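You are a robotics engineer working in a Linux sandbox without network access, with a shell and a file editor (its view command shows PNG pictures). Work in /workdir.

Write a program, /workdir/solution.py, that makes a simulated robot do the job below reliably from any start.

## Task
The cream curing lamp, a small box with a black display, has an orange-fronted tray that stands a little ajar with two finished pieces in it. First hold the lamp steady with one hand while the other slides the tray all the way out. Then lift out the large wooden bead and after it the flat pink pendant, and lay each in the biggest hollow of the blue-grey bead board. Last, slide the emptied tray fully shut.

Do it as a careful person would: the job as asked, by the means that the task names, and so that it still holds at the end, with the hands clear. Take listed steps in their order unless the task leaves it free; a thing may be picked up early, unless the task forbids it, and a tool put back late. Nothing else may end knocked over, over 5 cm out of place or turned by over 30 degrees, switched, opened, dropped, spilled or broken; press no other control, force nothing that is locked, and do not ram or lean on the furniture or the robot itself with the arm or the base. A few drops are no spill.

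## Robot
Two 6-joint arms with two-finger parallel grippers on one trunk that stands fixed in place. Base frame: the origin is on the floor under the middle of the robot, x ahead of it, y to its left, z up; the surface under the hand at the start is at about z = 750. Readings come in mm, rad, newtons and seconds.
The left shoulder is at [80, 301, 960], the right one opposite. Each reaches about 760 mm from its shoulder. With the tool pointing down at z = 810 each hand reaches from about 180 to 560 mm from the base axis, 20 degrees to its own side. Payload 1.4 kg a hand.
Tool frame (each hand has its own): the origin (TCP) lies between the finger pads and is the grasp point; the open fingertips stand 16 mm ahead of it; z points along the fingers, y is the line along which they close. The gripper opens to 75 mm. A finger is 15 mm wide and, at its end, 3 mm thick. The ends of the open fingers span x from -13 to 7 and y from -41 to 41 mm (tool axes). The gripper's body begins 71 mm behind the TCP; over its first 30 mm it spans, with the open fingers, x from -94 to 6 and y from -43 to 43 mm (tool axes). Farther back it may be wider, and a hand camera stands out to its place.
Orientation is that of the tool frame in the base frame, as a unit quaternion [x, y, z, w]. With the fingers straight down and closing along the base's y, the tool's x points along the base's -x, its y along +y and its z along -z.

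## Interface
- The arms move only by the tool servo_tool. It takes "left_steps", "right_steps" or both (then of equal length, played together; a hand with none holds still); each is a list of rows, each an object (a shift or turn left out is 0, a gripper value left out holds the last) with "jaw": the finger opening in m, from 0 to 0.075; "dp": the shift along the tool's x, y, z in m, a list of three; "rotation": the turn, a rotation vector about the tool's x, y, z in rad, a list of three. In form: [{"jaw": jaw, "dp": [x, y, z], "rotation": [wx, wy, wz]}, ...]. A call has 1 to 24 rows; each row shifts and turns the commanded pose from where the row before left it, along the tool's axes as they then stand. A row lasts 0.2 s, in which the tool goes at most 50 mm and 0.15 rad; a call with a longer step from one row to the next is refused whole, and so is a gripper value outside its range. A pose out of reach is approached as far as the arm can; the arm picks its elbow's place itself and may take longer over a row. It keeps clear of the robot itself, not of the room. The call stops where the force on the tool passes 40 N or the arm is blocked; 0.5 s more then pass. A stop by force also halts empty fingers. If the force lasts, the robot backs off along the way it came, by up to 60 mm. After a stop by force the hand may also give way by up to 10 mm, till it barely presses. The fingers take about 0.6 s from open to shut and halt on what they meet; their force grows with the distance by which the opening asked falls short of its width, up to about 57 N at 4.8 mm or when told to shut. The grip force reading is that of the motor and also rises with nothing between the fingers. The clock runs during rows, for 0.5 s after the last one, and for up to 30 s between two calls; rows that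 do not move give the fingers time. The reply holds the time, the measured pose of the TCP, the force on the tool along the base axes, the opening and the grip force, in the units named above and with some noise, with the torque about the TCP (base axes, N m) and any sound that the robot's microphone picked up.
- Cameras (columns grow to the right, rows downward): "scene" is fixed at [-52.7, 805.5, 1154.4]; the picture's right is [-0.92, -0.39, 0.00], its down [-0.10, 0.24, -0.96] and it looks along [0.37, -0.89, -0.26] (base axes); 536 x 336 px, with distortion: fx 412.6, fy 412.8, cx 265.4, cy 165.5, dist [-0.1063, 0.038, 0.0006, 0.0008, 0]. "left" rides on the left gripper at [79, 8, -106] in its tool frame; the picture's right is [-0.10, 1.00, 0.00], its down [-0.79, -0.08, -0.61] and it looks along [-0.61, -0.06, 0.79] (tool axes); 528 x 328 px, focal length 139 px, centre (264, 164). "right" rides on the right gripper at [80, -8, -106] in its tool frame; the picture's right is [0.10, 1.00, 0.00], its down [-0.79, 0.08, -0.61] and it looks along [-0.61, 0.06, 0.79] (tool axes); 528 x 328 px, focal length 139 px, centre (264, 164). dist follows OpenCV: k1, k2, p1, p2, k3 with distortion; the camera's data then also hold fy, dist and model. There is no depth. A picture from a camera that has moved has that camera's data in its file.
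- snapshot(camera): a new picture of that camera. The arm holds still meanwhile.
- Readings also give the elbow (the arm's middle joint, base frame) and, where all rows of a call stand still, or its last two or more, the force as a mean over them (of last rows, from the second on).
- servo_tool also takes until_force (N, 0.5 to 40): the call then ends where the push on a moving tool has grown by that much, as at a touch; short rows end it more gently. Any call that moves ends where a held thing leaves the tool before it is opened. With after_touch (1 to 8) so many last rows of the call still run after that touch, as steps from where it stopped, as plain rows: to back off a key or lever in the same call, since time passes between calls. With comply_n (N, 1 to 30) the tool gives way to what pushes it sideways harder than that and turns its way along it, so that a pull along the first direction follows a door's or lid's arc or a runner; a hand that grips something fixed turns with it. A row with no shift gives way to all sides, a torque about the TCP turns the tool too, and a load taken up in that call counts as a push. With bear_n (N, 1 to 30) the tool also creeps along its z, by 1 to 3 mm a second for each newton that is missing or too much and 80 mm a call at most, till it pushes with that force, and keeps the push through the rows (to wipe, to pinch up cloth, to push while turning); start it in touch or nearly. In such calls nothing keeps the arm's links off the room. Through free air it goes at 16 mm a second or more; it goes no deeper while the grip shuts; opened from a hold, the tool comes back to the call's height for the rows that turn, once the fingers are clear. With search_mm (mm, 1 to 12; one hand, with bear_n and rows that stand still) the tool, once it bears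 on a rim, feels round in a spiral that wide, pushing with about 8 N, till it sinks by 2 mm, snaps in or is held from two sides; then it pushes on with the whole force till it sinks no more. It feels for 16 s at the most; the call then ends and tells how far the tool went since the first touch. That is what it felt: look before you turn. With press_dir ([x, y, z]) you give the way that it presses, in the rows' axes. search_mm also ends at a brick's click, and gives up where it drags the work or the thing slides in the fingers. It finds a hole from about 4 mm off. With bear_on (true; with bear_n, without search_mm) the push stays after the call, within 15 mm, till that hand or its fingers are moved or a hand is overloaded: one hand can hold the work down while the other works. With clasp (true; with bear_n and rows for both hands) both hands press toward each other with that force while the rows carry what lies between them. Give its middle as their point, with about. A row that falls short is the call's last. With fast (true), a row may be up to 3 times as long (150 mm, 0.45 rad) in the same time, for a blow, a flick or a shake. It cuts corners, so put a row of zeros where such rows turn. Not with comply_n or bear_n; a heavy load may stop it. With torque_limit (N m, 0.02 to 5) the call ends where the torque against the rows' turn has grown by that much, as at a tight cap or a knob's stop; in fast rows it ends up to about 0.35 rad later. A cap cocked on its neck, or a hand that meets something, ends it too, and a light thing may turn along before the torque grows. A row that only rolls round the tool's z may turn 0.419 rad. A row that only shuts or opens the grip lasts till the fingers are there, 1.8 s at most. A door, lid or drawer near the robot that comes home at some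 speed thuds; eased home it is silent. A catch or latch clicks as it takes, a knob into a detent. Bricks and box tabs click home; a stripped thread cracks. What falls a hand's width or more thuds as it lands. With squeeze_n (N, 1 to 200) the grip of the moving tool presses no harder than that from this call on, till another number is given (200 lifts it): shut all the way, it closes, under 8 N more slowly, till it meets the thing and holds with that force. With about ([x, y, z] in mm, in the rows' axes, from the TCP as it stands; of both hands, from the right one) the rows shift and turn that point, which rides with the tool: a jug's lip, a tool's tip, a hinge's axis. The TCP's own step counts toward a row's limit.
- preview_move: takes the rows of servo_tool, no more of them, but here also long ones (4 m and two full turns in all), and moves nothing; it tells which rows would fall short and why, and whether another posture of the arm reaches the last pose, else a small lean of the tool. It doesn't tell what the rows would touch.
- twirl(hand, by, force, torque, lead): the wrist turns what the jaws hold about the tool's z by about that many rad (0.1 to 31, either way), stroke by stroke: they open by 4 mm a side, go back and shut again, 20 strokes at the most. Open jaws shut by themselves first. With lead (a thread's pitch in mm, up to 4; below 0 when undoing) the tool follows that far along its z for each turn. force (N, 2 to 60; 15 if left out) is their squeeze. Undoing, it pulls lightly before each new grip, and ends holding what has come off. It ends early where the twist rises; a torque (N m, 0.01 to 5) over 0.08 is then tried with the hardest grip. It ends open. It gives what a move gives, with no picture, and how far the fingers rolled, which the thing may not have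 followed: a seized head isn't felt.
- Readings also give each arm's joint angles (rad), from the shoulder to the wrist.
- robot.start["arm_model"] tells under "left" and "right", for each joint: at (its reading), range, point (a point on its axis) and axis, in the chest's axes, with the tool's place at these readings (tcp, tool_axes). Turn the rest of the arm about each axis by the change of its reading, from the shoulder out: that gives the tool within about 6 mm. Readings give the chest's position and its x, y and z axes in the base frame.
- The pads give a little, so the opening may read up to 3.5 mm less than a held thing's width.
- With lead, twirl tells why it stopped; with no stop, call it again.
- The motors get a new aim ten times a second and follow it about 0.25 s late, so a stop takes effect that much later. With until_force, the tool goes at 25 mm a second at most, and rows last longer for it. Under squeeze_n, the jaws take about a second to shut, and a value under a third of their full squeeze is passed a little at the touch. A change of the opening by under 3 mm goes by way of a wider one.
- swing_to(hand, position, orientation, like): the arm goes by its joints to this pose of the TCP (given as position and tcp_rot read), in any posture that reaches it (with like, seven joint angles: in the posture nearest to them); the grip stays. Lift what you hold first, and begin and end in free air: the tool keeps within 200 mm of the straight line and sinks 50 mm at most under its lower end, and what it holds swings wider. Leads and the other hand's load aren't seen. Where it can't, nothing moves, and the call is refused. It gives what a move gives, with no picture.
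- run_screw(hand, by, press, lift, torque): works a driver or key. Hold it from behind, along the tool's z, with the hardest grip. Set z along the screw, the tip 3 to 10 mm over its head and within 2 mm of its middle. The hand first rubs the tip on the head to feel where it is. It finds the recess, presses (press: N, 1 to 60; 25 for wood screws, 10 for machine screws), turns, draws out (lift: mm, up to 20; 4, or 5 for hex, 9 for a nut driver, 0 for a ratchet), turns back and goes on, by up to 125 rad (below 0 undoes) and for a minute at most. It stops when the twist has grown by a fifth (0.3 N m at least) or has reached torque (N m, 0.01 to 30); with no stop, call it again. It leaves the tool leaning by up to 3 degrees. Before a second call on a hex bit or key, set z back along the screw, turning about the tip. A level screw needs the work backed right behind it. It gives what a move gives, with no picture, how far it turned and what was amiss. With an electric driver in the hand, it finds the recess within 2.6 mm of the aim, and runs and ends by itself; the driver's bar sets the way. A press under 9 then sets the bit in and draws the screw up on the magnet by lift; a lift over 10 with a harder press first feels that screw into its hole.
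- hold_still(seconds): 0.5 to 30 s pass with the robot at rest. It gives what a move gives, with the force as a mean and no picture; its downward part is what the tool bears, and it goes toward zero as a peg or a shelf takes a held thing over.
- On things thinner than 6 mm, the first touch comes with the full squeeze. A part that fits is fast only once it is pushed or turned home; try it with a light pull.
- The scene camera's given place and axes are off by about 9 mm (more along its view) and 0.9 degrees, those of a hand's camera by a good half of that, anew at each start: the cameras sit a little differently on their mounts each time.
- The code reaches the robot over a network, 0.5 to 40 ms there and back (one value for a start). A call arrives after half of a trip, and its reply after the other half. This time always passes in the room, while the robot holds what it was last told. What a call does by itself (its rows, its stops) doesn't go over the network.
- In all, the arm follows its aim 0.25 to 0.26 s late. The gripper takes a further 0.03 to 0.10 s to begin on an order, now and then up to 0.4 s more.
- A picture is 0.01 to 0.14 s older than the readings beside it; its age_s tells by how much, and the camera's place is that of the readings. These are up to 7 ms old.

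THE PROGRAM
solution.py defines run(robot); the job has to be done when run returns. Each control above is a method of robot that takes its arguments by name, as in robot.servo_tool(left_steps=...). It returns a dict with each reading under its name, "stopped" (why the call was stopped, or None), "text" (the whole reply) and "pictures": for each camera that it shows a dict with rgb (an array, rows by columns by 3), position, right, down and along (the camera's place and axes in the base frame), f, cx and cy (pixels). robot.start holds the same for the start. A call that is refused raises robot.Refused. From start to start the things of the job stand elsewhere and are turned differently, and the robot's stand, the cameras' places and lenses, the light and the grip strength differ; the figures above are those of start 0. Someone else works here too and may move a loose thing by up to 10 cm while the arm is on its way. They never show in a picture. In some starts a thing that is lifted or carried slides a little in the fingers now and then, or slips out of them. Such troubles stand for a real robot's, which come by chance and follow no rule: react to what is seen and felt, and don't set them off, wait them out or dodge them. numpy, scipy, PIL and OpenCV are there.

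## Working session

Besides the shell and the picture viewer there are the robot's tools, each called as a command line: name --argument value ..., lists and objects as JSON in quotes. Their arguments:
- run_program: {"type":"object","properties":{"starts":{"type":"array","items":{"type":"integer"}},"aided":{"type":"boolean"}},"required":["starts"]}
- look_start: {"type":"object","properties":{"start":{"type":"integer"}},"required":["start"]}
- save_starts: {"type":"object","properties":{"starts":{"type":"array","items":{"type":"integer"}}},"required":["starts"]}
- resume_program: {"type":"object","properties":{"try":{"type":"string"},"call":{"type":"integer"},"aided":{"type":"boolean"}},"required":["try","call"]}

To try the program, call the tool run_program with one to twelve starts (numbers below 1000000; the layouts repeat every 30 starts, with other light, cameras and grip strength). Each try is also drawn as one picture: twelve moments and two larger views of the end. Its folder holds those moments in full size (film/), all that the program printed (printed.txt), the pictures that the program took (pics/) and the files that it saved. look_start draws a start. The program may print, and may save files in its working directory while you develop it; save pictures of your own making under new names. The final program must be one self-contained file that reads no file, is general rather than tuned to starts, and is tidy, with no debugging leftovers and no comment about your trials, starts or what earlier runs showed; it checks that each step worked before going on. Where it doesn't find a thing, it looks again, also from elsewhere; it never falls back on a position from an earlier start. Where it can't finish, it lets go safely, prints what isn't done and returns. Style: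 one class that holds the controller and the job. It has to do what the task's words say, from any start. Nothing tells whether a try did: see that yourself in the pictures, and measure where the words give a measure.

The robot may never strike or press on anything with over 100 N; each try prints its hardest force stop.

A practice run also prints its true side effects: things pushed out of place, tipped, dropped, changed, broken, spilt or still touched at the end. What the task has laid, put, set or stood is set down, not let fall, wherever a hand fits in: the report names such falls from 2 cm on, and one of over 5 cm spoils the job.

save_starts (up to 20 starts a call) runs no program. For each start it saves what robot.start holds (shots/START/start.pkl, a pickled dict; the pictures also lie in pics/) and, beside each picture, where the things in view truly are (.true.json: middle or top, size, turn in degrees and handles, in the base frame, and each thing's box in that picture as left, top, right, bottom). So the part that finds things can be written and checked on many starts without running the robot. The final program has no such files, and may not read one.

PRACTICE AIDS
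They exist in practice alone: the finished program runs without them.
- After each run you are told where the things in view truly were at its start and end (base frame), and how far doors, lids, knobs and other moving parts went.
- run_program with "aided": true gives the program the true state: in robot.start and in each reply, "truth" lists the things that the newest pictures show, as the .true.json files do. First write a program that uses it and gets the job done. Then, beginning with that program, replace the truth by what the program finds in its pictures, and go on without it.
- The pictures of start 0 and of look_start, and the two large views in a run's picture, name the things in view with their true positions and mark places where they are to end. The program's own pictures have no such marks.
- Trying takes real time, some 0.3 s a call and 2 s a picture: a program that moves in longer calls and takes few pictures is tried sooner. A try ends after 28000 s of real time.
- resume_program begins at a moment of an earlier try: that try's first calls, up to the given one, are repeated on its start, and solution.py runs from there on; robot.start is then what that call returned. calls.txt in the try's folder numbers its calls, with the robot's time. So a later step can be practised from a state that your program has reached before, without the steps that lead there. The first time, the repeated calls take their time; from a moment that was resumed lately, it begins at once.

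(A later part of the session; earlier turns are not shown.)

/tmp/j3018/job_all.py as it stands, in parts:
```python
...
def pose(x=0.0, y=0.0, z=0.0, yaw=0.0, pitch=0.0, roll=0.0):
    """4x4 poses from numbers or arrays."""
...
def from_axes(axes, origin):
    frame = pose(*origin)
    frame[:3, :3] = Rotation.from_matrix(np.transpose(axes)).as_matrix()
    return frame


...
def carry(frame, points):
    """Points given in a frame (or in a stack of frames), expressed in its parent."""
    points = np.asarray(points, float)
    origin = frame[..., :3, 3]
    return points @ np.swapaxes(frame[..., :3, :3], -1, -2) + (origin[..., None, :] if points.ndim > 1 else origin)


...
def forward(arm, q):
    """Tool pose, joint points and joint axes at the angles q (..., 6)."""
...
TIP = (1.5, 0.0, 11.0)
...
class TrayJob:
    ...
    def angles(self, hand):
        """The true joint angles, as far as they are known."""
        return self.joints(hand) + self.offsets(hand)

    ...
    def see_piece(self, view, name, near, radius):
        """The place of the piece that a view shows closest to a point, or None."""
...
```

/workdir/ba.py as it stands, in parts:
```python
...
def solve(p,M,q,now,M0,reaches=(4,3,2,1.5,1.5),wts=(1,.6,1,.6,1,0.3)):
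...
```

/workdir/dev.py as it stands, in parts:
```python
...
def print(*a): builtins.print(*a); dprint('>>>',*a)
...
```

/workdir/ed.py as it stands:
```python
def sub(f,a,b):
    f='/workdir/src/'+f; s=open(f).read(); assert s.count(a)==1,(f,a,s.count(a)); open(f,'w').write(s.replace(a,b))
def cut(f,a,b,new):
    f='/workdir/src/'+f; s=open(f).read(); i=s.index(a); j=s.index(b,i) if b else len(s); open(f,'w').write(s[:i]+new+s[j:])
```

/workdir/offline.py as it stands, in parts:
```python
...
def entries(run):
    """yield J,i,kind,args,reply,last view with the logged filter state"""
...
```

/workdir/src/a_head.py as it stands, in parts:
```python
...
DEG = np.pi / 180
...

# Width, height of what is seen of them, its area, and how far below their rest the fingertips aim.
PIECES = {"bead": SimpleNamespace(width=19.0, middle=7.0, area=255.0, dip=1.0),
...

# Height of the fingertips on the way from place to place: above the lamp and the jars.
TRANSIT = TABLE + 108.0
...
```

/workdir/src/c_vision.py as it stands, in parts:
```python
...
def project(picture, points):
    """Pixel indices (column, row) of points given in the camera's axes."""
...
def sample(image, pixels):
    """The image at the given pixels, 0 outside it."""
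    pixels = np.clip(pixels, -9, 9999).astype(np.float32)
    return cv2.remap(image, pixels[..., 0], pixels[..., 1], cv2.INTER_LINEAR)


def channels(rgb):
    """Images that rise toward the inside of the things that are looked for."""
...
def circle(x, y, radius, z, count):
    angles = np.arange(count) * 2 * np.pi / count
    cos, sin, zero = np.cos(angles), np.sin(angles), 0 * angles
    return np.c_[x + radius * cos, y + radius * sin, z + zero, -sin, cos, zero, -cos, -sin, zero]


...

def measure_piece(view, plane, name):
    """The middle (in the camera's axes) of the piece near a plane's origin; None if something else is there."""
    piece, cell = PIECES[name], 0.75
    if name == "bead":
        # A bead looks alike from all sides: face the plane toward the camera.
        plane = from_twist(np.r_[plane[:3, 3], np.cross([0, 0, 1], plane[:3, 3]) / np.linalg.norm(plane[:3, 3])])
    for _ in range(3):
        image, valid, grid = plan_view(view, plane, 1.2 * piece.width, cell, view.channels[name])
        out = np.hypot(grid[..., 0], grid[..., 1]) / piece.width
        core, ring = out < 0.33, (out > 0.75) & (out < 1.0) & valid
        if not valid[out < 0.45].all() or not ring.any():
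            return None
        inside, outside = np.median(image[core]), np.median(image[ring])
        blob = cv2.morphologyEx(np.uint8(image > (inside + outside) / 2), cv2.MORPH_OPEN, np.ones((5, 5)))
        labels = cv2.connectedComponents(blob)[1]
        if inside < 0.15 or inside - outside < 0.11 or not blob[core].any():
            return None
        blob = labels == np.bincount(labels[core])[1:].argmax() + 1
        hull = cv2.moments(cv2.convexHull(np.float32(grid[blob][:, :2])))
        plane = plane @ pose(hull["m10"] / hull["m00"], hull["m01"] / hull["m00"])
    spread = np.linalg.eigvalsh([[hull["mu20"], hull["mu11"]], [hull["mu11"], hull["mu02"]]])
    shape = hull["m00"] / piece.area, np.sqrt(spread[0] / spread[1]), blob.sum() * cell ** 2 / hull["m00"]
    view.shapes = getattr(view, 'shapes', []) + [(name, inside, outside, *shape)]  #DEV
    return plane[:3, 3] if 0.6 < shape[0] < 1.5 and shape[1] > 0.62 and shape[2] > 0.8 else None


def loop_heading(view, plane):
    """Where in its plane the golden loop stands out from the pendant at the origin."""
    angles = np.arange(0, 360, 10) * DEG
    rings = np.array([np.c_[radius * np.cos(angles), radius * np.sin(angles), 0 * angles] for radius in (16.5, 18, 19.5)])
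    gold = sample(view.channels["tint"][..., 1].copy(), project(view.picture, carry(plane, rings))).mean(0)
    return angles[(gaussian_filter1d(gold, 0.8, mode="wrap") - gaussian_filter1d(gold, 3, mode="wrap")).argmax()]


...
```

View /tmp/a.png

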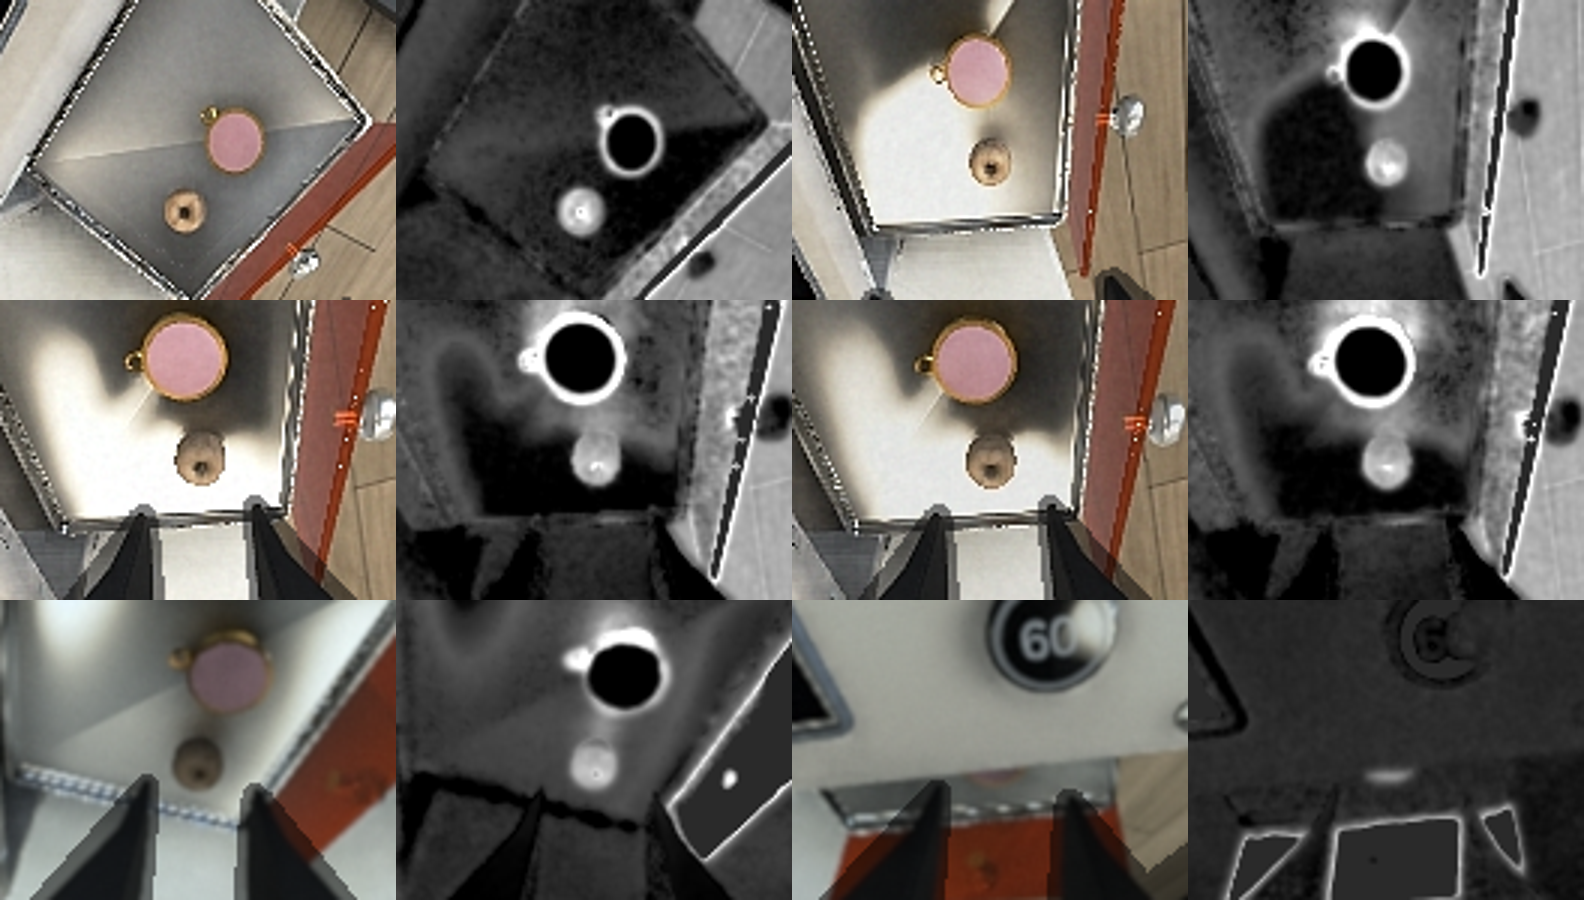

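```bash
cd /workdir && python3 - <<'E'
from ed import *
cut('c_vision.py','def measure_piece','def loop_heading','''def measure_piece(view, plane, name):
    """The middle (in the camera's axes) of the piece near a plane's origin; None if something else is there."""
    size = PIECES[name].radius
    if name == "bead":
        # A bead looks alike from all sides: face the plane toward the camera.
        sight = plane[:3, 3] / np.linalg.norm(plane[:3, 3])
        across = np.cross([0, 1, 0], sight) / np.hypot(sight[0], sight[2])
        plane = from_axes([across, np.cross(sight, across), sight], plane[:3, 3])
    spokes, radii = circle(0, 0, 1, 0, 32)[:, :3], np.arange(0, 1.9, 0.04)
    rows = np.c_[spokes[:, :2], np.ones(len(spokes))]
    for _ in range(4):
        pixels = project(view.picture, carry(plane, size * radii[:, None] * spokes[:, None]))
        values, valid = sample(view.channels[name], pixels), sample(view.free, pixels) > 0.9
        drop = -gaussian_filter1d(values, 2.0, axis=1, order=1) / 0.04 * np.exp(-0.5 * ((radii - 1) / 0.45) ** 2)
        edges, strength = radii[drop.argmax(1)], drop.max(1) * valid[:, radii < 1.15].all(1)
        fit = np.array([0, 0, np.median(edges)])
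        for spread in (0.5, 0.3, 0.15, 0.1):
            weights = np.clip(strength, 1e-6, 0.6) / (1 + ((edges - rows @ fit) / spread) ** 2) ** 2
            fit = np.linalg.solve(rows.T @ (rows * weights[:, None]), rows.T @ (weights * edges))
        plane = plane @ pose(*np.clip(size * fit[:2], -size, size))
    inside, outside = np.median(values[:, radii < 0.7]), np.median(values[:, radii > 1.45])
    round_share = np.mean((np.abs(edges - rows @ fit) < 0.16) & (strength > 0.2))
    view.shapes = getattr(view, 'shapes', []) + [(name, inside, outside, fit[2], round_share, values[:, radii < 0.75].mean(1).min())]  #DEV
    fits = inside > 0.15 and inside - outside > 0.11 and 0.8 < fit[2] < 1.27 and round_share > 0.62
    return plane[:3, 3] if fits else None


''')
cut('a_head.py','# Width, height of what','# Height of the fingertips','''# Width; height and radius of the coloured part; how far above its rest the fingertips aim to grip it.
PIECES = {"bead": SimpleNamespace(width=19.0, middle=7.0, radius=9.2, lift=1.5),
          "pendant": SimpleNamespace(width=27.0, middle=4.0, radius=11.7, lift=-2.5)}

''')
E
cat > t18.py <<'E'
from offline import *
np.set_printoptions(precision=2)
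for run in sys.argv[1:]:
    for J,i,n,k,r,v in entries(run):
        if n=='piece':
            v.shapes=[]
            p=J.see_piece(v,k['name'],k['near'],k['radius'])
            print(run,i-1,k['name'],k['place'] and k['place']['at'][:2],p and p.at[:2],[' '.join('%.2f'%x for x in h[1:]) for h in v.shapes[:4]])
E
OMP_NUM_THREADS=1 python3 t18.py 011_start2 011_start12 | head -50
cat > t19.py <<'E'
from offline import *
np.set_printoptions(precision=1)
for run in sys.argv[1:]:
    H=[]
    for J,i,n,k,r,v in entries(run):
        if n=='servo_tool':
            h='left' if 'left_steps' in k else 'right'; H.append((i,h,len(k[h+'_steps']),J.angles(h),np.array(r[h+'_contact_force'])))
        if n=='note' and k['tag'] in('pick','lay','hook'):
            print(k)
            for i,h,n,q,f in H[-8:]:
                print('   ',i,h,n,carry(forward(J.arms[h],q)[0],TIP)-carry(r['goal'],TIP),q/DEG,f)
E
OMP_NUM_THREADS=1 python3 t19.py 011_start2
```

```text
011_start2 55 bead [ -24.02 -118.17] [ -23.22 -118.27] ['0.43 -0.09 1.19 1.00 0.44', '0.32 -0.10 0.58 0.97 0.20', '0.23 0.01 0.93 0.47 0.19', '0.18 0.07 0.98 0.56 0.16']
011_start2 56 pendant [  14.53 -116.11] [  14.64 -115.85] ['0.33 -0.04 1.02 1.00 0.32', '0.33 -0.03 0.86 0.62 0.13', '0.23 -0.01 0.83 0.59 0.17']
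011_start2 61 bead [ -24.38 -118.28] [ -24.4  -118.27] ['0.39 0.09 0.99 1.00 0.34', '0.27 0.10 0.39 0.34 0.09']
011_start2 65 bead [ -24.26 -117.23] [ -24.01 -116.97] ['0.35 0.07 0.97 1.00 0.31']
011_start2 94 bead [-30.98  42.07] [-30.66  42.07] ['0.40 -0.10 1.14 1.00 0.37']
011_start2 95 pendant None None []
011_start2 101 bead None None ['0.30 -0.02 0.50 0.41 0.10', '0.33 -0.10 0.59 0.84 0.20', '0.21 0.23 1.29 0.19 0.20', '0.41 0.02 0.52 0.50 0.15']
011_start2 102 pendant [  15.08 -109.98] [  15.29 -109.79] ['0.32 -0.04 1.02 1.00 0.30', '0.24 -0.01 0.86 0.56 0.12', '0.25 -0.04 0.74 0.72 0.12', '0.17 -0.02 0.93 0.47 0.09']
011_start2 107 pendant [  14.6  -112.12] [  14.72 -111.52] ['0.29 -0.02 1.00 1.00 0.28']
011_start2 111 pendant None None ['0.16 0.00 0.60 0.56 0.08']
011_start2 141 bead [-31.44  41.78] [-31.26  41.82] ['0.39 -0.10 1.16 1.00 0.36', '0.25 -0.10 0.49 1.00 0.13']
011_start2 142 pendant [31.82 42.26] [31.86 42.36] ['0.32 -0.10 1.22 1.00 0.32']
011_start2 171 bead [-32.6   42.15] [-32.33  42.2 ] ['0.43 -0.10 1.19 1.00 0.38', '0.26 0.00 0.39 0.34 0.06']
011_start2 172 pendant [30.49 42.52] [30.32 42.54] ['0.32 -0.10 1.13 1.00 0.31']
011_start2 177 bead [-32.28  45.53] [-32.04  45.67] ['0.42 -0.10 1.18 1.00 0.37', '0.11 -0.10 0.41 1.00 0.06', '0.02 0.01 1.24 0.12 0.01']
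011_start2 178 pendant [31.58 45.57] [31.43 45.73] ['0.30 -0.10 1.24 1.00 0.29', '-0.01 -0.01 1.24 0.16 -0.01']
011_start12 59 bead [ -23.84 -116.67] [ -23.68 -117.19] ['0.44 -0.03 1.16 1.00 0.40', '0.33 -0.02 0.53 0.94 0.18', '0.26 -0.03 0.99 0.47 0.20', '0.29 0.18 1.11 0.50 0.27']
011_start12 60 pendant [  14.  -114.5] [  14.07 -114.31] ['0.35 -0.01 1.00 1.00 0.33', '0.24 0.00 0.95 0.47 0.07', '0.30 -0.01 0.69 0.53 0.21']
011_start12 67 bead [ -23.35 -115.5 ] [ -23.8  -115.27] ['0.41 0.05 1.07 1.00 0.35', '0.28 0.15 0.39 0.31 0.07']
011_start12 71 bead None [ -22.06 -115.87] ['0.35 -0.09 1.05 0.78 0.31', '-0.10 0.25 1.51 0.91 -0.10', '0.05 -0.01 0.97 0.28 0.02']
011_start12 78 bead [ -23.11 -117.  ] [ -22.9  -117.33] ['0.42 -0.10 1.15 1.00 0.33', '0.39 -0.07 0.52 0.91 0.17', '0.29 0.22 0.80 0.56 0.22', '0.31 0.29 1.08 0.22 0.30']
011_start12 79 pendant [  14.31 -114.82] [  14.39 -114.71] ['0.35 -0.03 1.00 1.00 0.34', '0.30 -0.02 0.95 0.59 0.10', '0.26 0.00 0.96 0.50 0.11', '0.29 0.00 0.67 0.59 0.18']
011_start12 86 bead [ -23.21 -117.03] [ -23.88 -116.79] ['0.42 0.05 1.07 1.00 0.38', '0.28 0.14 0.35 0.41 0.08']
011_start12 90 bead None [ -22.52 -116.38] ['0.35 -0.09 1.06 0.81 0.30', '0.35 0.11 0.31 0.72 0.10', '0.01 -0.02 1.10 0.28 -0.00']
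011_start12 97 bead [ -23.35 -116.73] [ -23.01 -117.32] ['0.42 -0.06 1.16 1.00 0.37', '0.45 -0.03 0.52 0.84 0.30', '0.28 0.10 0.84 0.50 0.20', '0.31 0.30 1.14 0.22 0.30']
011_start12 98 pendant [  14.44 -114.71] [  14.52 -114.59] ['0.34 -0.02 1.01 1.00 0.32', '0.20 -0.01 1.06 0.50 0.07', '0.16 0.00 1.09 0.44 0.05']
011_start12 105 bead [ -20.91 -116.46] [ -21.53 -116.19] ['0.42 0.05 1.07 1.00 0.35', '-0.10 0.29 1.52 1.00 -0.10']
011_start12 109 bead None [ -22.29 -115.  ] ['0.36 -0.08 1.04 0.81 0.30', '0.32 0.11 0.29 0.72 0.07']
011_start12 116 bead [ -22.72 -116.29] [ -22.47 -116.54] ['0.39 -0.10 1.18 1.00 0.30', '0.32 -0.06 0.56 0.94 0.21', '0.29 0.00 1.21 0.22 0.28', '0.29 0.17 1.10 0.47 0.27']
011_start12 117 pendant [  15.4  -113.91] [  15.52 -113.93] ['0.30 -0.01 1.10 1.00 0.29', '0.14 -0.04 0.60 0.62 0.03', '0.14 -0.01 0.65 0.56 0.03', '0.15 -0.00 0.67 0.59 0.03']
011_start12 125 bead [ -22.45 -118.76] [ -23.1  -118.48] ['0.40 0.05 1.08 1.00 0.35', '-0.10 0.25 1.52 1.00 -0.10']
011_start12 129 bead None [ -22.93 -117.5 ] ['0.34 -0.08 1.05 0.81 0.29', '0.25 0.08 1.02 0.31 0.21']
011_start12 136 bead [ -22.61 -117.14] [ -22.37 -117.86] ['0.43 -0.07 1.15 1.00 0.35', '0.41 -0.01 0.50 0.94 0.23', '0.27 0.20 0.89 0.44 0.23', '0.32 0.30 1.29 0.22 0.31']
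011_start12 137 pendant [  15.02 -115.18] [  15.03 -115.14] ['0.33 -0.02 1.00 1.00 0.33', '0.29 -0.02 0.97 0.62 0.10', '0.26 0.00 0.71 0.50 0.20', '0.24 0.00 0.67 0.53 0.17']
011_start12 144 bead [ -22.66 -116.77] [ -23.29 -116.46] ['0.40 0.03 1.07 1.00 0.36', '0.26 0.15 0.36 0.25 0.08']
011_start12 148 bead None [ -22.38 -115.55] ['0.35 -0.08 1.05 0.81 0.31', '-0.10 0.30 1.52 0.97 -0.10', '0.08 -0.00 0.41 0.12 -0.02']
011_start12 155 bead [ -23.72 -116.31] [ -23.46 -116.82] ['0.41 -0.08 1.15 1.00 0.32', '0.37 -0.01 0.49 0.84 0.22', '0.28 0.16 0.99 0.59 0.24', '0.32 0.11 0.93 0.66 0.27']
011_start12 156 pendant [  13.92 -114.41] [  13.91 -114.47] ['0.34 -0.02 1.00 1.00 0.32', '0.32 -0.02 0.95 0.56 0.12', '0.30 0.00 0.73 0.50 0.21', '0.31 0.00 0.68 0.50 0.24']
011_start12 163 bead [ -24.11 -116.69] [ -23.69 -116.81] ['0.42 0.11 1.12 1.00 0.37']
011_start12 167 bead None [ -22.91 -116.77] ['0.36 0.10 1.10 0.84 0.31', '0.26 0.10 0.28 0.72 0.07']
011_start12 174 bead [ -25.06 -115.84] [ -24.86 -116.16] ['0.40 -0.10 1.13 1.00 0.33', '0.41 -0.10 0.53 0.91 0.21', '0.29 0.09 0.85 0.50 0.23', '0.34 0.28 1.05 0.38 0.29']
011_start12 175 pendant [  12.79 -113.76] [  12.88 -113.65] ['0.33 -0.03 1.00 1.00 0.32', '0.17 -0.02 1.08 0.56 0.05', '0.14 0.01 1.08 0.41 0.04', '0.23 0.01 0.76 0.56 0.21']
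011_start12 182 bead [ -23.24 -116.92] [ -23.02 -116.91] ['0.43 0.12 1.09 0.97 0.36', '0.20 0.04 0.33 0.47 0.06']
011_start12 186 bead None [ -21.5  -116.16] ['0.33 0.04 1.07 0.84 0.29', '0.01 -0.03 0.96 0.25 -0.00', '-0.10 0.28 1.51 0.97 -0.10']
011_start12 193 bead [ -21.19 -116.36] [ -21.04 -116.6 ] ['0.40 -0.06 1.21 0.91 0.32', '0.31 -0.05 0.52 0.88 0.20', '0.29 0.01 1.23 0.22 0.28', '0.16 -0.02 0.78 0.47 0.09']
011_start12 194 pendant [  15.88 -114.47] [  15.85 -114.23] ['0.29 -0.01 1.10 1.00 0.28', '0.03 -0.04 0.85 0.44 -0.01', '0.15 -0.02 0.66 0.59 0.02', '0.15 -0.02 0.66 0.53 0.02']
011_start12 202 bead [ -23.84 -115.9 ] [ -23.65 -116.13] ['0.43 0.11 1.11 0.97 0.36']
011_start12 206 bead None [ -23.18 -116.83] ['0.35 0.11 1.10 0.78 0.28', '0.29 0.11 0.29 0.62 0.08']
011_start12 213 bead [ -24.55 -116.59] [ -24.21 -117.16] ['0.40 0.12 1.09 0.97 0.33', '0.23 0.06 0.86 0.53 0.15', '0.40 0.05 0.51 0.84 0.31', '0.31 0.29 1.31 0.34 0.29']
011_start12 214 pendant [  13.69 -114.87] [  13.5  -115.05] ['0.32 -0.02 1.03 1.00 0.31', '0.32 -0.01 0.94 0.56 0.13', '0.30 0.00 0.93 0.50 0.11', '0.33 0.00 0.69 0.53 0.24']
{'tag': 'hook', 'hand': 'left'}
    25 left 14 [-27.8 274.9 184.3] [-32.4  -8.8 108.8  70.9  89.6  -0.2] [3.6 0.6 3.1]
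    26 right 17 [  73.9 -112.2   71.2] [40.4 40.3 74.4 59.7 82.1 59.5] [-4.8 -4.3 -1.4]
    29 right 3 [  72.8 -113.2   44.4] [40.2 41.2 79.1 53.7 81.5 59.1] [-1.1 -1.   1.7]
    30 right 5 [  71.3 -114.3   38.1] [40.1 41.5 80.4 52.4 81.  58.9] [0.5 1.3 7.1]
    32 left 13 [ 3.4  1.6 61.5] [ 26.9   7.2 122.5  47.4  90.7  57.3] [1.6 1.3 2.6]
    35 left 4 [ 2.3  0.1 23.7] [ 27.4  11.1 127.8  37.7  91.   58.1] [ 3.7 -1.   0.6]
    38 left 1 [ 0.9 -0.1 21.1] [ 27.5  11.  128.6  36.8  91.   58.5] [ 1.3 -0.7 -0.8]
    39 left 5 [-0.1 -0.3  0. ] [ 27.5  14.2 130.6  31.8  90.9  58.7] [0.5 0.1 0.9]
{'tag': 'pick', 'hand': 'right'}
    63 right 5 [-3.5 -2.3 22.5] [64.9 62.3 49.3 53.1 95.9 19.8] [ -6.8 -13.2   1.1]
    67 right 2 [-2.6 -3.5 10.1] [64.8 62.9 51.1 50.8 96.  19.6] [-2.4 -2.1  0.6]
    68 right 2 [-1.7 -1.7 16.5] [64.8 62.5 50.5 51.3 96.  19.6] [ 1.3  3.4 -1.5]
    69 right 1 [ 0.7  2.  19.9] [64.7 62.2 50.4 50.7 95.7 19.3] [ 3.8  9.9 -1.5]
    70 right 1 [-0.4  1.8 19.3] [64.8 62.2 50.4 50.8 95.9 19.5] [1.8 5.2 1.7]
    71 right 1 [-0.4  1.8 19.3] [64.8 62.2 50.4 50.8 95.9 19.5] [-1.7 -2.6  1.1]
    72 right 1 [-1.1 -0.1 15.2] [64.8 62.6 50.5 50.8 95.9 19.3] [-2.3 -6.1  0. ]
    73 right 5 [-2.1 -1.7  0.4] [64.8 63.2 52.9 48.  95.9 19.5] [-1.  -1.3  3.6]
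{'tag': 'lay', 'hand': 'right'}
    73 right 5 [-249.3  397.9   13.1] [64.8 63.2 52.9 48.  95.9 19.5] [-1.  -1.3  3.6]
    75 right 1 [-250.8  398.6   13. ] [64.8 63.2 52.9 48.  95.3 19.5] [-1.2 -0.6  3.4]
    77 right 4 [-248.8  398.9   30. ] [64.8 62.2 50.9 50.8 95.9 19.5] [-2.8 -5.9 -2.5]
    78 right 6 [-247.   400.2  102. ] [64.7 60.5 37.9 64.8 95.9 19.5] [-3.8 -9.4 -2.6]
    79 right 14 [-2.7 -1.7 97.7] [ 9.4 43.8 69.2 50.  90.  -0.1] [-3.3 -0.4 -1.6]
    82 right 6 [-1.  -0.9 35.7] [ 9.4 48.4 75.7 39.  90.  -0. ] [3.9 1.  1.2]
    85 right 3 [-0.6  0.3 18.9] [ 9.6 49.9 77.  36.1 90.  -0. ] [0.2 0.9 1.8]
    86 right 6 [-0.2 -1.1  0. ] [ 9.4 51.7 78.3 32.8 90.  -0. ] [ 1.2 -0.6  3.8]
{'tag': 'pick', 'hand': 'right'}
    104 left 12 [-10.2 265.8 207.5] [-32.5  -8.5 109.3  70.8  89.7  -0.4] [-2.1 -2.6 -3.6]
    105 right 20 [-2.4 -4.  88. ] [ 65.6  48.2  60.5  58.   78.9 -39.1] [-4.6 -8.8 -1.8]
    109 right 5 [-3.3 -4.5 24. ] [ 65.7  52.5  67.4  47.9  78.9 -39.5] [2.3 5.  0.1]
    113 right 2 [-2.1 -2.1 14.9] [ 65.7  53.4  67.9  46.   78.9 -39.3] [0.2 0.8 1.2]
    114 right 1 [-2.4 -2.6 14. ] [ 65.7  53.4  68.1  45.9  78.9 -39.3] [-0.4 -2.4 -0.7]
    115 right 1 [ 0.6  0.9 17.4] [ 65.5  53.3  67.6  45.6  78.8 -39.4] [-1.   0.5 -1.3]
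    116 right 6 [-2.8 -3.6  1.2] [ 65.7  54.1  69.9  43.3  78.9 -39.3] [ 0.4 -0.3  3.6]
    117 right 5 [-2.3 -3.2  0.4] [ 65.6  54.2  70.   43.   78.7 -39.3] [-2.9 -6.8  5.8]
{'tag': 'lay', 'hand': 'right'}
    122 right 6 [-219.6  389.2   98.6] [ 65.5  49.   59.6  58.1  78.7 -39.5] [ 1.   0.2 -1.7]
    123 right 13 [-2.3 -1.4 96.4] [ 8.3 30.3 91.8 41.3 86.9 -9.9] [2.4 0.7 0.6]
    126 right 6 [-2.4 -0.8 34.3] [ 8.4 36.  97.9 29.7 87.  -9.6] [0.4 0.  2.6]
    129 right 3 [-3.1 -0.5 16.9] [ 8.5 37.7 99.7 26.  87.1 -9.6] [2.6 1.1 0.5]
    130 right 1 [-3.8 -2.1 17.2] [ 8.3 37.7 99.5 26.4 87.  -9.9] [-4.9 -0.2 -0.2]
    131 right 1 [-2.2 -0.9 17.8] [ 8.4 37.7 99.4 26.1 87.  -9.7] [-1.8 -1.3 -0.3]
    132 right 1 [ 0.  -0.6 19.8] [ 8.4 37.7 98.9 26.4 87.  -9.7] [-2.8 -0.5 -1.8]
    133 right 6 [-3.  -0.5 -0.3] [  8.5  39.9 100.5  22.9  87.1  -9.7] [ 0.1 -1.3  4.6]Exception ignored on flushing sys.stdout:
BrokenPipeError: [Errno 32] Broken pipe
```

```bash
cd /workdir; ls; ls src; wc -l src/*; cat mk.sh; cat src/a_head.py src/b_geom.py
```

```text
__pycache__
ba.py
base.py
cam.py
crop.py
dev.py
e1.py
e2.py
e3.py
e4.py
e5.py
ed.py
fb.py
fit.py
g.py
kin.py
m1.py
m2.py
mk.sh
mont.py
offline.py
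pics
runs
shots
solution.py
src
src_bak1
start0
t.py
t1.py
t10.py
t11.py
t12.py
t13.py
t14.py
t15.py
t16.py
t17.py
t18.py
t19.py
t1b.py
t2.py
t3.py
t4.py
t5.py
t6.py
t7.py
t8.py
t9.py
tab.py
a_head.py
b_geom.py
c_vision.py
d_est.py
e_move.py
f_tray.py
g_piece.py
z_tail.py
   61 src/a_head.py
  179 src/b_geom.py
  305 src/c_vision.py
  230 src/d_est.py
  189 src/e_move.py
  228 src/f_tray.py
  244 src/g_piece.py
    4 src/z_tail.py
 1440 total
cat src/[a-y]_*.py dev.py $1 > solution.py; python3 -m py_compile solution.py
"""Open the curing lamp's tray, lay its bead and pendant in the bead board, and shut it again.

Known outlines (fingers, lamp, board) are fitted to the pictures.  A Kalman filter turns these
fits into the places of the lamp and the board and into the errors of joints and camera mounts.
Hand poses come from a random search over reach and clearance.  Units are mm and rad.
"""
from types import SimpleNamespace

import cv2
import numpy as np
from scipy.ndimage import gaussian_filter1d, map_coordinates
from scipy.spatial.transform import Rotation

DEG = np.pi / 180
TABLE = 750.0
HANDS = ("left", "right")
OTHER = {"left": "right", "right": "left"}
JOINTS = [0, 1, 3, 4, 5, 6]

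# The beam that carries the arms, and the post that it sits on.
BEAM = np.array([[-90.0, -440.0, 788.0], [152.0, 440.0, 854.0]])
POST = np.array([[-45.0, -40.0, 0.0], [45.0, 40.0, 1600.0]])

# Lamp frame: on the table under the lamp's middle; the tray slides out along -y.
LAMP_TOP = 79.0
DISPLAY_FRAME = (-50.35, 6.39, -43.34, -16.54)
DISPLAY = (-46.37, 2.33, -39.27, -20.73)
START_KEY = (40.0, -30.0, 9.16)
SCREWS = [(x, y, 3.9) for x in (-63.05, 63.05) for y in (-48.0, 48.0)]
LAMP_BODY = np.array([[-75.0, -60.0, 0.0], [75.0, 60.0, LAMP_TOP]])
PANEL = np.array([[-64.2, -64.16, 11.8], [64.2, -60.84, 57.1]])
KNOB = np.array([[-8.0, -85.0, 26.0], [8.0, -64.0, 42.0]])
PAN = np.array([[-57.0, -61.0, 11.0], [57.0, 45.0, 20.0]])
TRAY_FLOOR = 14.0
TRAY_STROKE = 95.0

# Board frame: on the table under the board's middle; the hollows lie toward +y.
BOARD_TOP = 15.0
BOARD = (-135.0, 135.0, -93.5, 93.5)
BIG_HOLLOW = (-58.5, 58.5, -1.4, 77.9)
SMALL_HOLLOWS = [(*x, *y) for x in ((-119.5, -63.0), (63.0, 119.5)) for y in ((-1.0, 40.1), (44.7, 86.0))]
GROOVES = (-122.0, 122.0, -74.2, -21.3)
HOLLOW_FLOOR = 4.0
BIG_FLOOR = (-54.5, 54.5, 13.8, 75.8)
TOPS = {"lamp": LAMP_TOP, "board": BOARD_TOP}

# Width; height and radius of the coloured part; how far above its rest the fingertips aim to grip it.
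PIECES = {"bead": SimpleNamespace(width=19.0, middle=7.0, radius=9.2, lift=1.5),
          "pendant": SimpleNamespace(width=27.0, middle=4.0, radius=11.7, lift=-2.5)}

# Height of the fingertips on the way from place to place: above the lamp and the jars.
TRANSIT = TABLE + 108.0
HOOK_JAW = 40.0
SQUEEZE = 20.0
LEANS = np.linspace(-0.1, 0.6, 8)
# A plan that costs more than this is out of reach or too tight.
COST_LIMIT = 12.0

# Slices of the filter's state.
STATE = {"left joints": slice(0, 6), "right joints": slice(6, 12), "left": slice(12, 18),
         "right": slice(18, 24), "scene": slice(24, 30), "lamp": slice(30, 36), "board": slice(36, 42)}


# ---------------------------------------------------------------- geometry

def pose(x=0.0, y=0.0, z=0.0, yaw=0.0, pitch=0.0, roll=0.0):
    """4x4 poses from numbers or arrays."""
    v = np.stack(np.broadcast_arrays(x, y, z, yaw, pitch, roll), -1).astype(float)
    frames = np.zeros(v.shape[:-1] + (4, 4))
    turns = Rotation.from_euler("ZYX", v[..., 3:].reshape(-1, 3)).as_matrix()
    frames[..., :3, :3] = turns.reshape(v.shape[:-1] + (3, 3))
    frames[..., :3, 3] = v[..., :3]
    frames[..., 3, 3] = 1.0
    return frames


def from_axes(axes, origin):
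    frame = pose(*origin)
    frame[:3, :3] = Rotation.from_matrix(np.transpose(axes)).as_matrix()
    return frame


def from_twist(twist):
    return from_axes(Rotation.from_rotvec(twist[3:6]).as_matrix().T, twist[:3])


def twist_between(a, b):
    """Shift and rotation vector that lead from pose a to pose b, in a's axes."""
    step = np.linalg.solve(a, b)
    return np.r_[step[:3, 3], Rotation.from_matrix(step[:3, :3]).as_rotvec()]


def carry(frame, points):
    """Points given in a frame (or in a stack of frames), expressed in its parent."""
    points = np.asarray(points, float)
    origin = frame[..., :3, 3]
    return points @ np.swapaxes(frame[..., :3, :3], -1, -2) + (origin[..., None, :] if points.ndim > 1 else origin)


def local(frame, points):
    return (np.asarray(points, float) - frame[:3, 3]) @ frame[:3, :3]


def wrap(angle):
    return (angle + np.pi) % (2 * np.pi) - np.pi


def within(area, x, y, grow=0.0):
    return (x > area[0] - grow) & (x < area[1] + grow) & (y > area[2] - grow) & (y < area[3] + grow)


def block(area, bottom, top):
    return np.array([[area[0], area[2], bottom], [area[1], area[3], top]])


def resting(on, thing, x, y, z):
    """A place for a piece: what it lies on, and where in that thing's frame."""
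    return SimpleNamespace(on=on, thing=thing, at=np.array([x, y, z], float), loop=None)


def slid(box, travel):
    return box - [0.0, travel, 0.0]


def box_distance(points, box, rounding=0.0):
    """Signed distance of points from a box with rounded edges."""
    out = np.abs(points - box.mean(0)) - ((box[1] - box[0]) / 2 - rounding)
    return np.linalg.norm(np.maximum(out, 0), axis=-1) + np.minimum(out.max(-1), 0) - rounding


def behind_box(points, eye, box):
    """Whether the box stands between each point and the eye."""
    ray = eye - points + 1e-9
    a, b = (box[0] - points) / ray, (box[1] - points) / ray
    enter, leave = np.minimum(a, b).max(-1), np.maximum(a, b).min(-1)
    return (enter < leave) & (leave > 0.01) & (enter < 1)


# ---------------------------------------------------------------- arms

def arm_model(start, hand):
    model = start["arm_model"][hand]
    chest = from_axes(start["chest axes"], start["chest position"])
    points = carry(chest, np.array(model["point"])[JOINTS])
    axes = np.array(model["axis"])[JOINTS] @ chest[:3, :3].T
    axes /= np.linalg.norm(axes, axis=1, keepdims=True)
    screws = np.zeros((6, 4, 4))
    screws[:, :3, :3] = np.cross(np.eye(3), axes[:, None])
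    screws[:, :3, 3] = np.cross(points, axes)
    return SimpleNamespace(at=np.array(model["at"])[JOINTS], limits=np.array(model["range"])[JOINTS].T,
                           points=points, axes=axes, screws=screws, base=points[0, :2],
                           tool=chest @ from_axes(model["tool_axes"], model["tcp"]))


def forward(arm, q):
    """Tool pose, joint points and joint axes at the angles q (..., 6)."""
    frame = np.broadcast_to(np.eye(4), q.shape[:-1] + (4, 4))
    points, axes = [], []
    for i, screw in enumerate(arm.screws):
        points.append(carry(frame, arm.points[i]))
        axes.append(frame[..., :3, :3] @ arm.axes[i])
        angle = (q[..., i] - arm.at[i])[..., None, None]
        frame = frame @ (np.eye(4) + np.sin(angle) * screw + (1 - np.cos(angle)) * (screw @ screw))
    return frame @ arm.tool, np.stack(points, -2), np.stack(axes, -2)


def inverse(arm, goal, q=None, margin=0.0):
    """Joint angles for tool poses (..., 4, 4), and how far they miss."""
    if q is None:
        wrist = carry(goal, WRIST)[..., :2] - arm.base
        azimuth = np.arctan2(wrist[..., 1], wrist[..., 0])
        roll = wrap(azimuth - np.arctan2(-goal[..., 1, 0], -goal[..., 0, 0]))
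        q = np.zeros(azimuth.shape + (6,)) + [0.0, 0.6, 1.3, 1.1, np.pi / 2, 0.0]
        q[..., 0], q[..., 5] = azimuth * arm.axes[0, 2], roll * arm.axes[0, 2]
    for _ in range(14):
        q = np.clip(q, arm.limits[0] + margin, arm.limits[1] - margin)
        tool, points, axes = forward(arm, q)
        turn = np.cross(tool[..., :3, :3], goal[..., :3, :3], axis=-2).sum(-1) / 2
        error = np.concatenate([goal[..., :3, 3] - tool[..., :3, 3], 200 * turn], -1)
        rows = np.concatenate([np.cross(axes, tool[..., None, :3, 3] - points), 200 * axes], -1)
        step = np.linalg.solve(rows @ np.swapaxes(rows, -1, -2) + 60 * np.eye(6), rows @ error[..., None])[..., 0]
        reached, q = q, q + step / np.maximum(1, np.abs(step).max(-1, keepdims=True) / 0.4)
    return reached, np.linalg.norm(error, axis=-1)


# Tool frame: the wrist centre, and the middle of the rounded fingertips.
WRIST = (-44.0, 0.0, -166.0)
TIP = (1.5, 0.0, 11.0)
TIP_RADIUS = 5.0
# Sections of a finger: z, x of its sloping edge, thickness.
FINGER = np.array([[16, -1, 2.5], [12, -4.2, 3], [4, -11.6, 4.2], [-6, -20.2, 5.8], [-16, -29.3, 8],
                   [-26, -39, 12], [-40, -60, 18], [-50, -90, 23], [-68, -90, 30]])
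# Spheres (x, y, z, radius) that cover the gripper's body, the wrist and the camera.
HAND_SPHERES = np.array([[x, y, -73, 24] for x in (-72, -44, -16) for y in (-32, 0, 32)]
                        + [[-44, 0, -115, 35], [-44, 0, -150, 35], [10, 0, -133, 14], [35, 0, -133, 14],
                           [58, 0, -133, 14], [82, 0, -122, 27]], float)


def finger_points(jaw, count=16):
    """Points along the four long edges of both fingers, shaped (2, n, 3)."""
    z = 16 - 84 * np.linspace(0, 1, count) ** 1.7
    slope, thick = (np.interp(-z, -FINGER[:, 0], FINGER[:, i]) for i in (1, 2))
    flat = np.interp(z, [12, 16], [7, 4])
    finger = np.vstack([np.c_[x, jaw / 2 + y, z] for x in (flat, slope) for y in (0 * z, thick)])
    return np.stack([finger, finger * [1, -1, 1]])


def arm_spheres(arm, q):
    """Centres and radii of spheres that cover an arm but for its fingertips."""
    tool, points, axes = forward(arm, q)
    shoulder, elbow, pitch = (points[..., i, :] for i in (1, 2, 3))
    links = [a + t * (b - a) for a, b in ((shoulder, elbow), (elbow, pitch)) for t in (0.25, 0.5, 0.75, 1.0)]
    motors = [carry(tool, WRIST) + reach * axes[..., 4, :] for reach in (0.0, 50.0)]
    centres = np.concatenate([carry(tool, HAND_SPHERES[:, :3]), np.stack(links + motors, -2)], -2)
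    return centres, np.r_[HAND_SPHERES[:, 3], [40, 40, 40, 52, 42, 42, 42, 48], 42, 44]


def tool_pose(x, y, z, yaw, lean=0.0, tilt=0.0, point=TIP):
    """The tool with a point of it at x, y, z: fingers down, camera looking toward yaw, leaning that way."""
    return pose(x, y, z, yaw, -lean, tilt) @ np.diag([-1.0, 1, -1, 1]) @ pose(*(-np.array(point)))


def raised(goal, height=TRANSIT):
    """The tool straight above a pose, with its fingertips at that height."""
    return pose(z=height - carry(goal, TIP)[..., 2]) @ goal


def slant(goal):
    return np.arccos(np.clip(-goal[..., 2, 2], -1, 1))


def crowding(gap, wanted):
    """Cost of a clearance: none from the wanted gap on, too much at touch."""
    return 1.5 * COST_LIMIT * (np.maximum(wanted - gap, 0) / wanted) ** 2


def sphere_gap(a, b):
    """Least distance between two sets of spheres (centres, radii)."""
    squares = (a[0] ** 2).sum(-1)[..., None] + (b[0] ** 2).sum(-1) - 2 * a[0] @ b[0].T
    return (np.sqrt(np.maximum(squares, 0)) - a[1][:, None] - b[1]).min((-1, -2))
```

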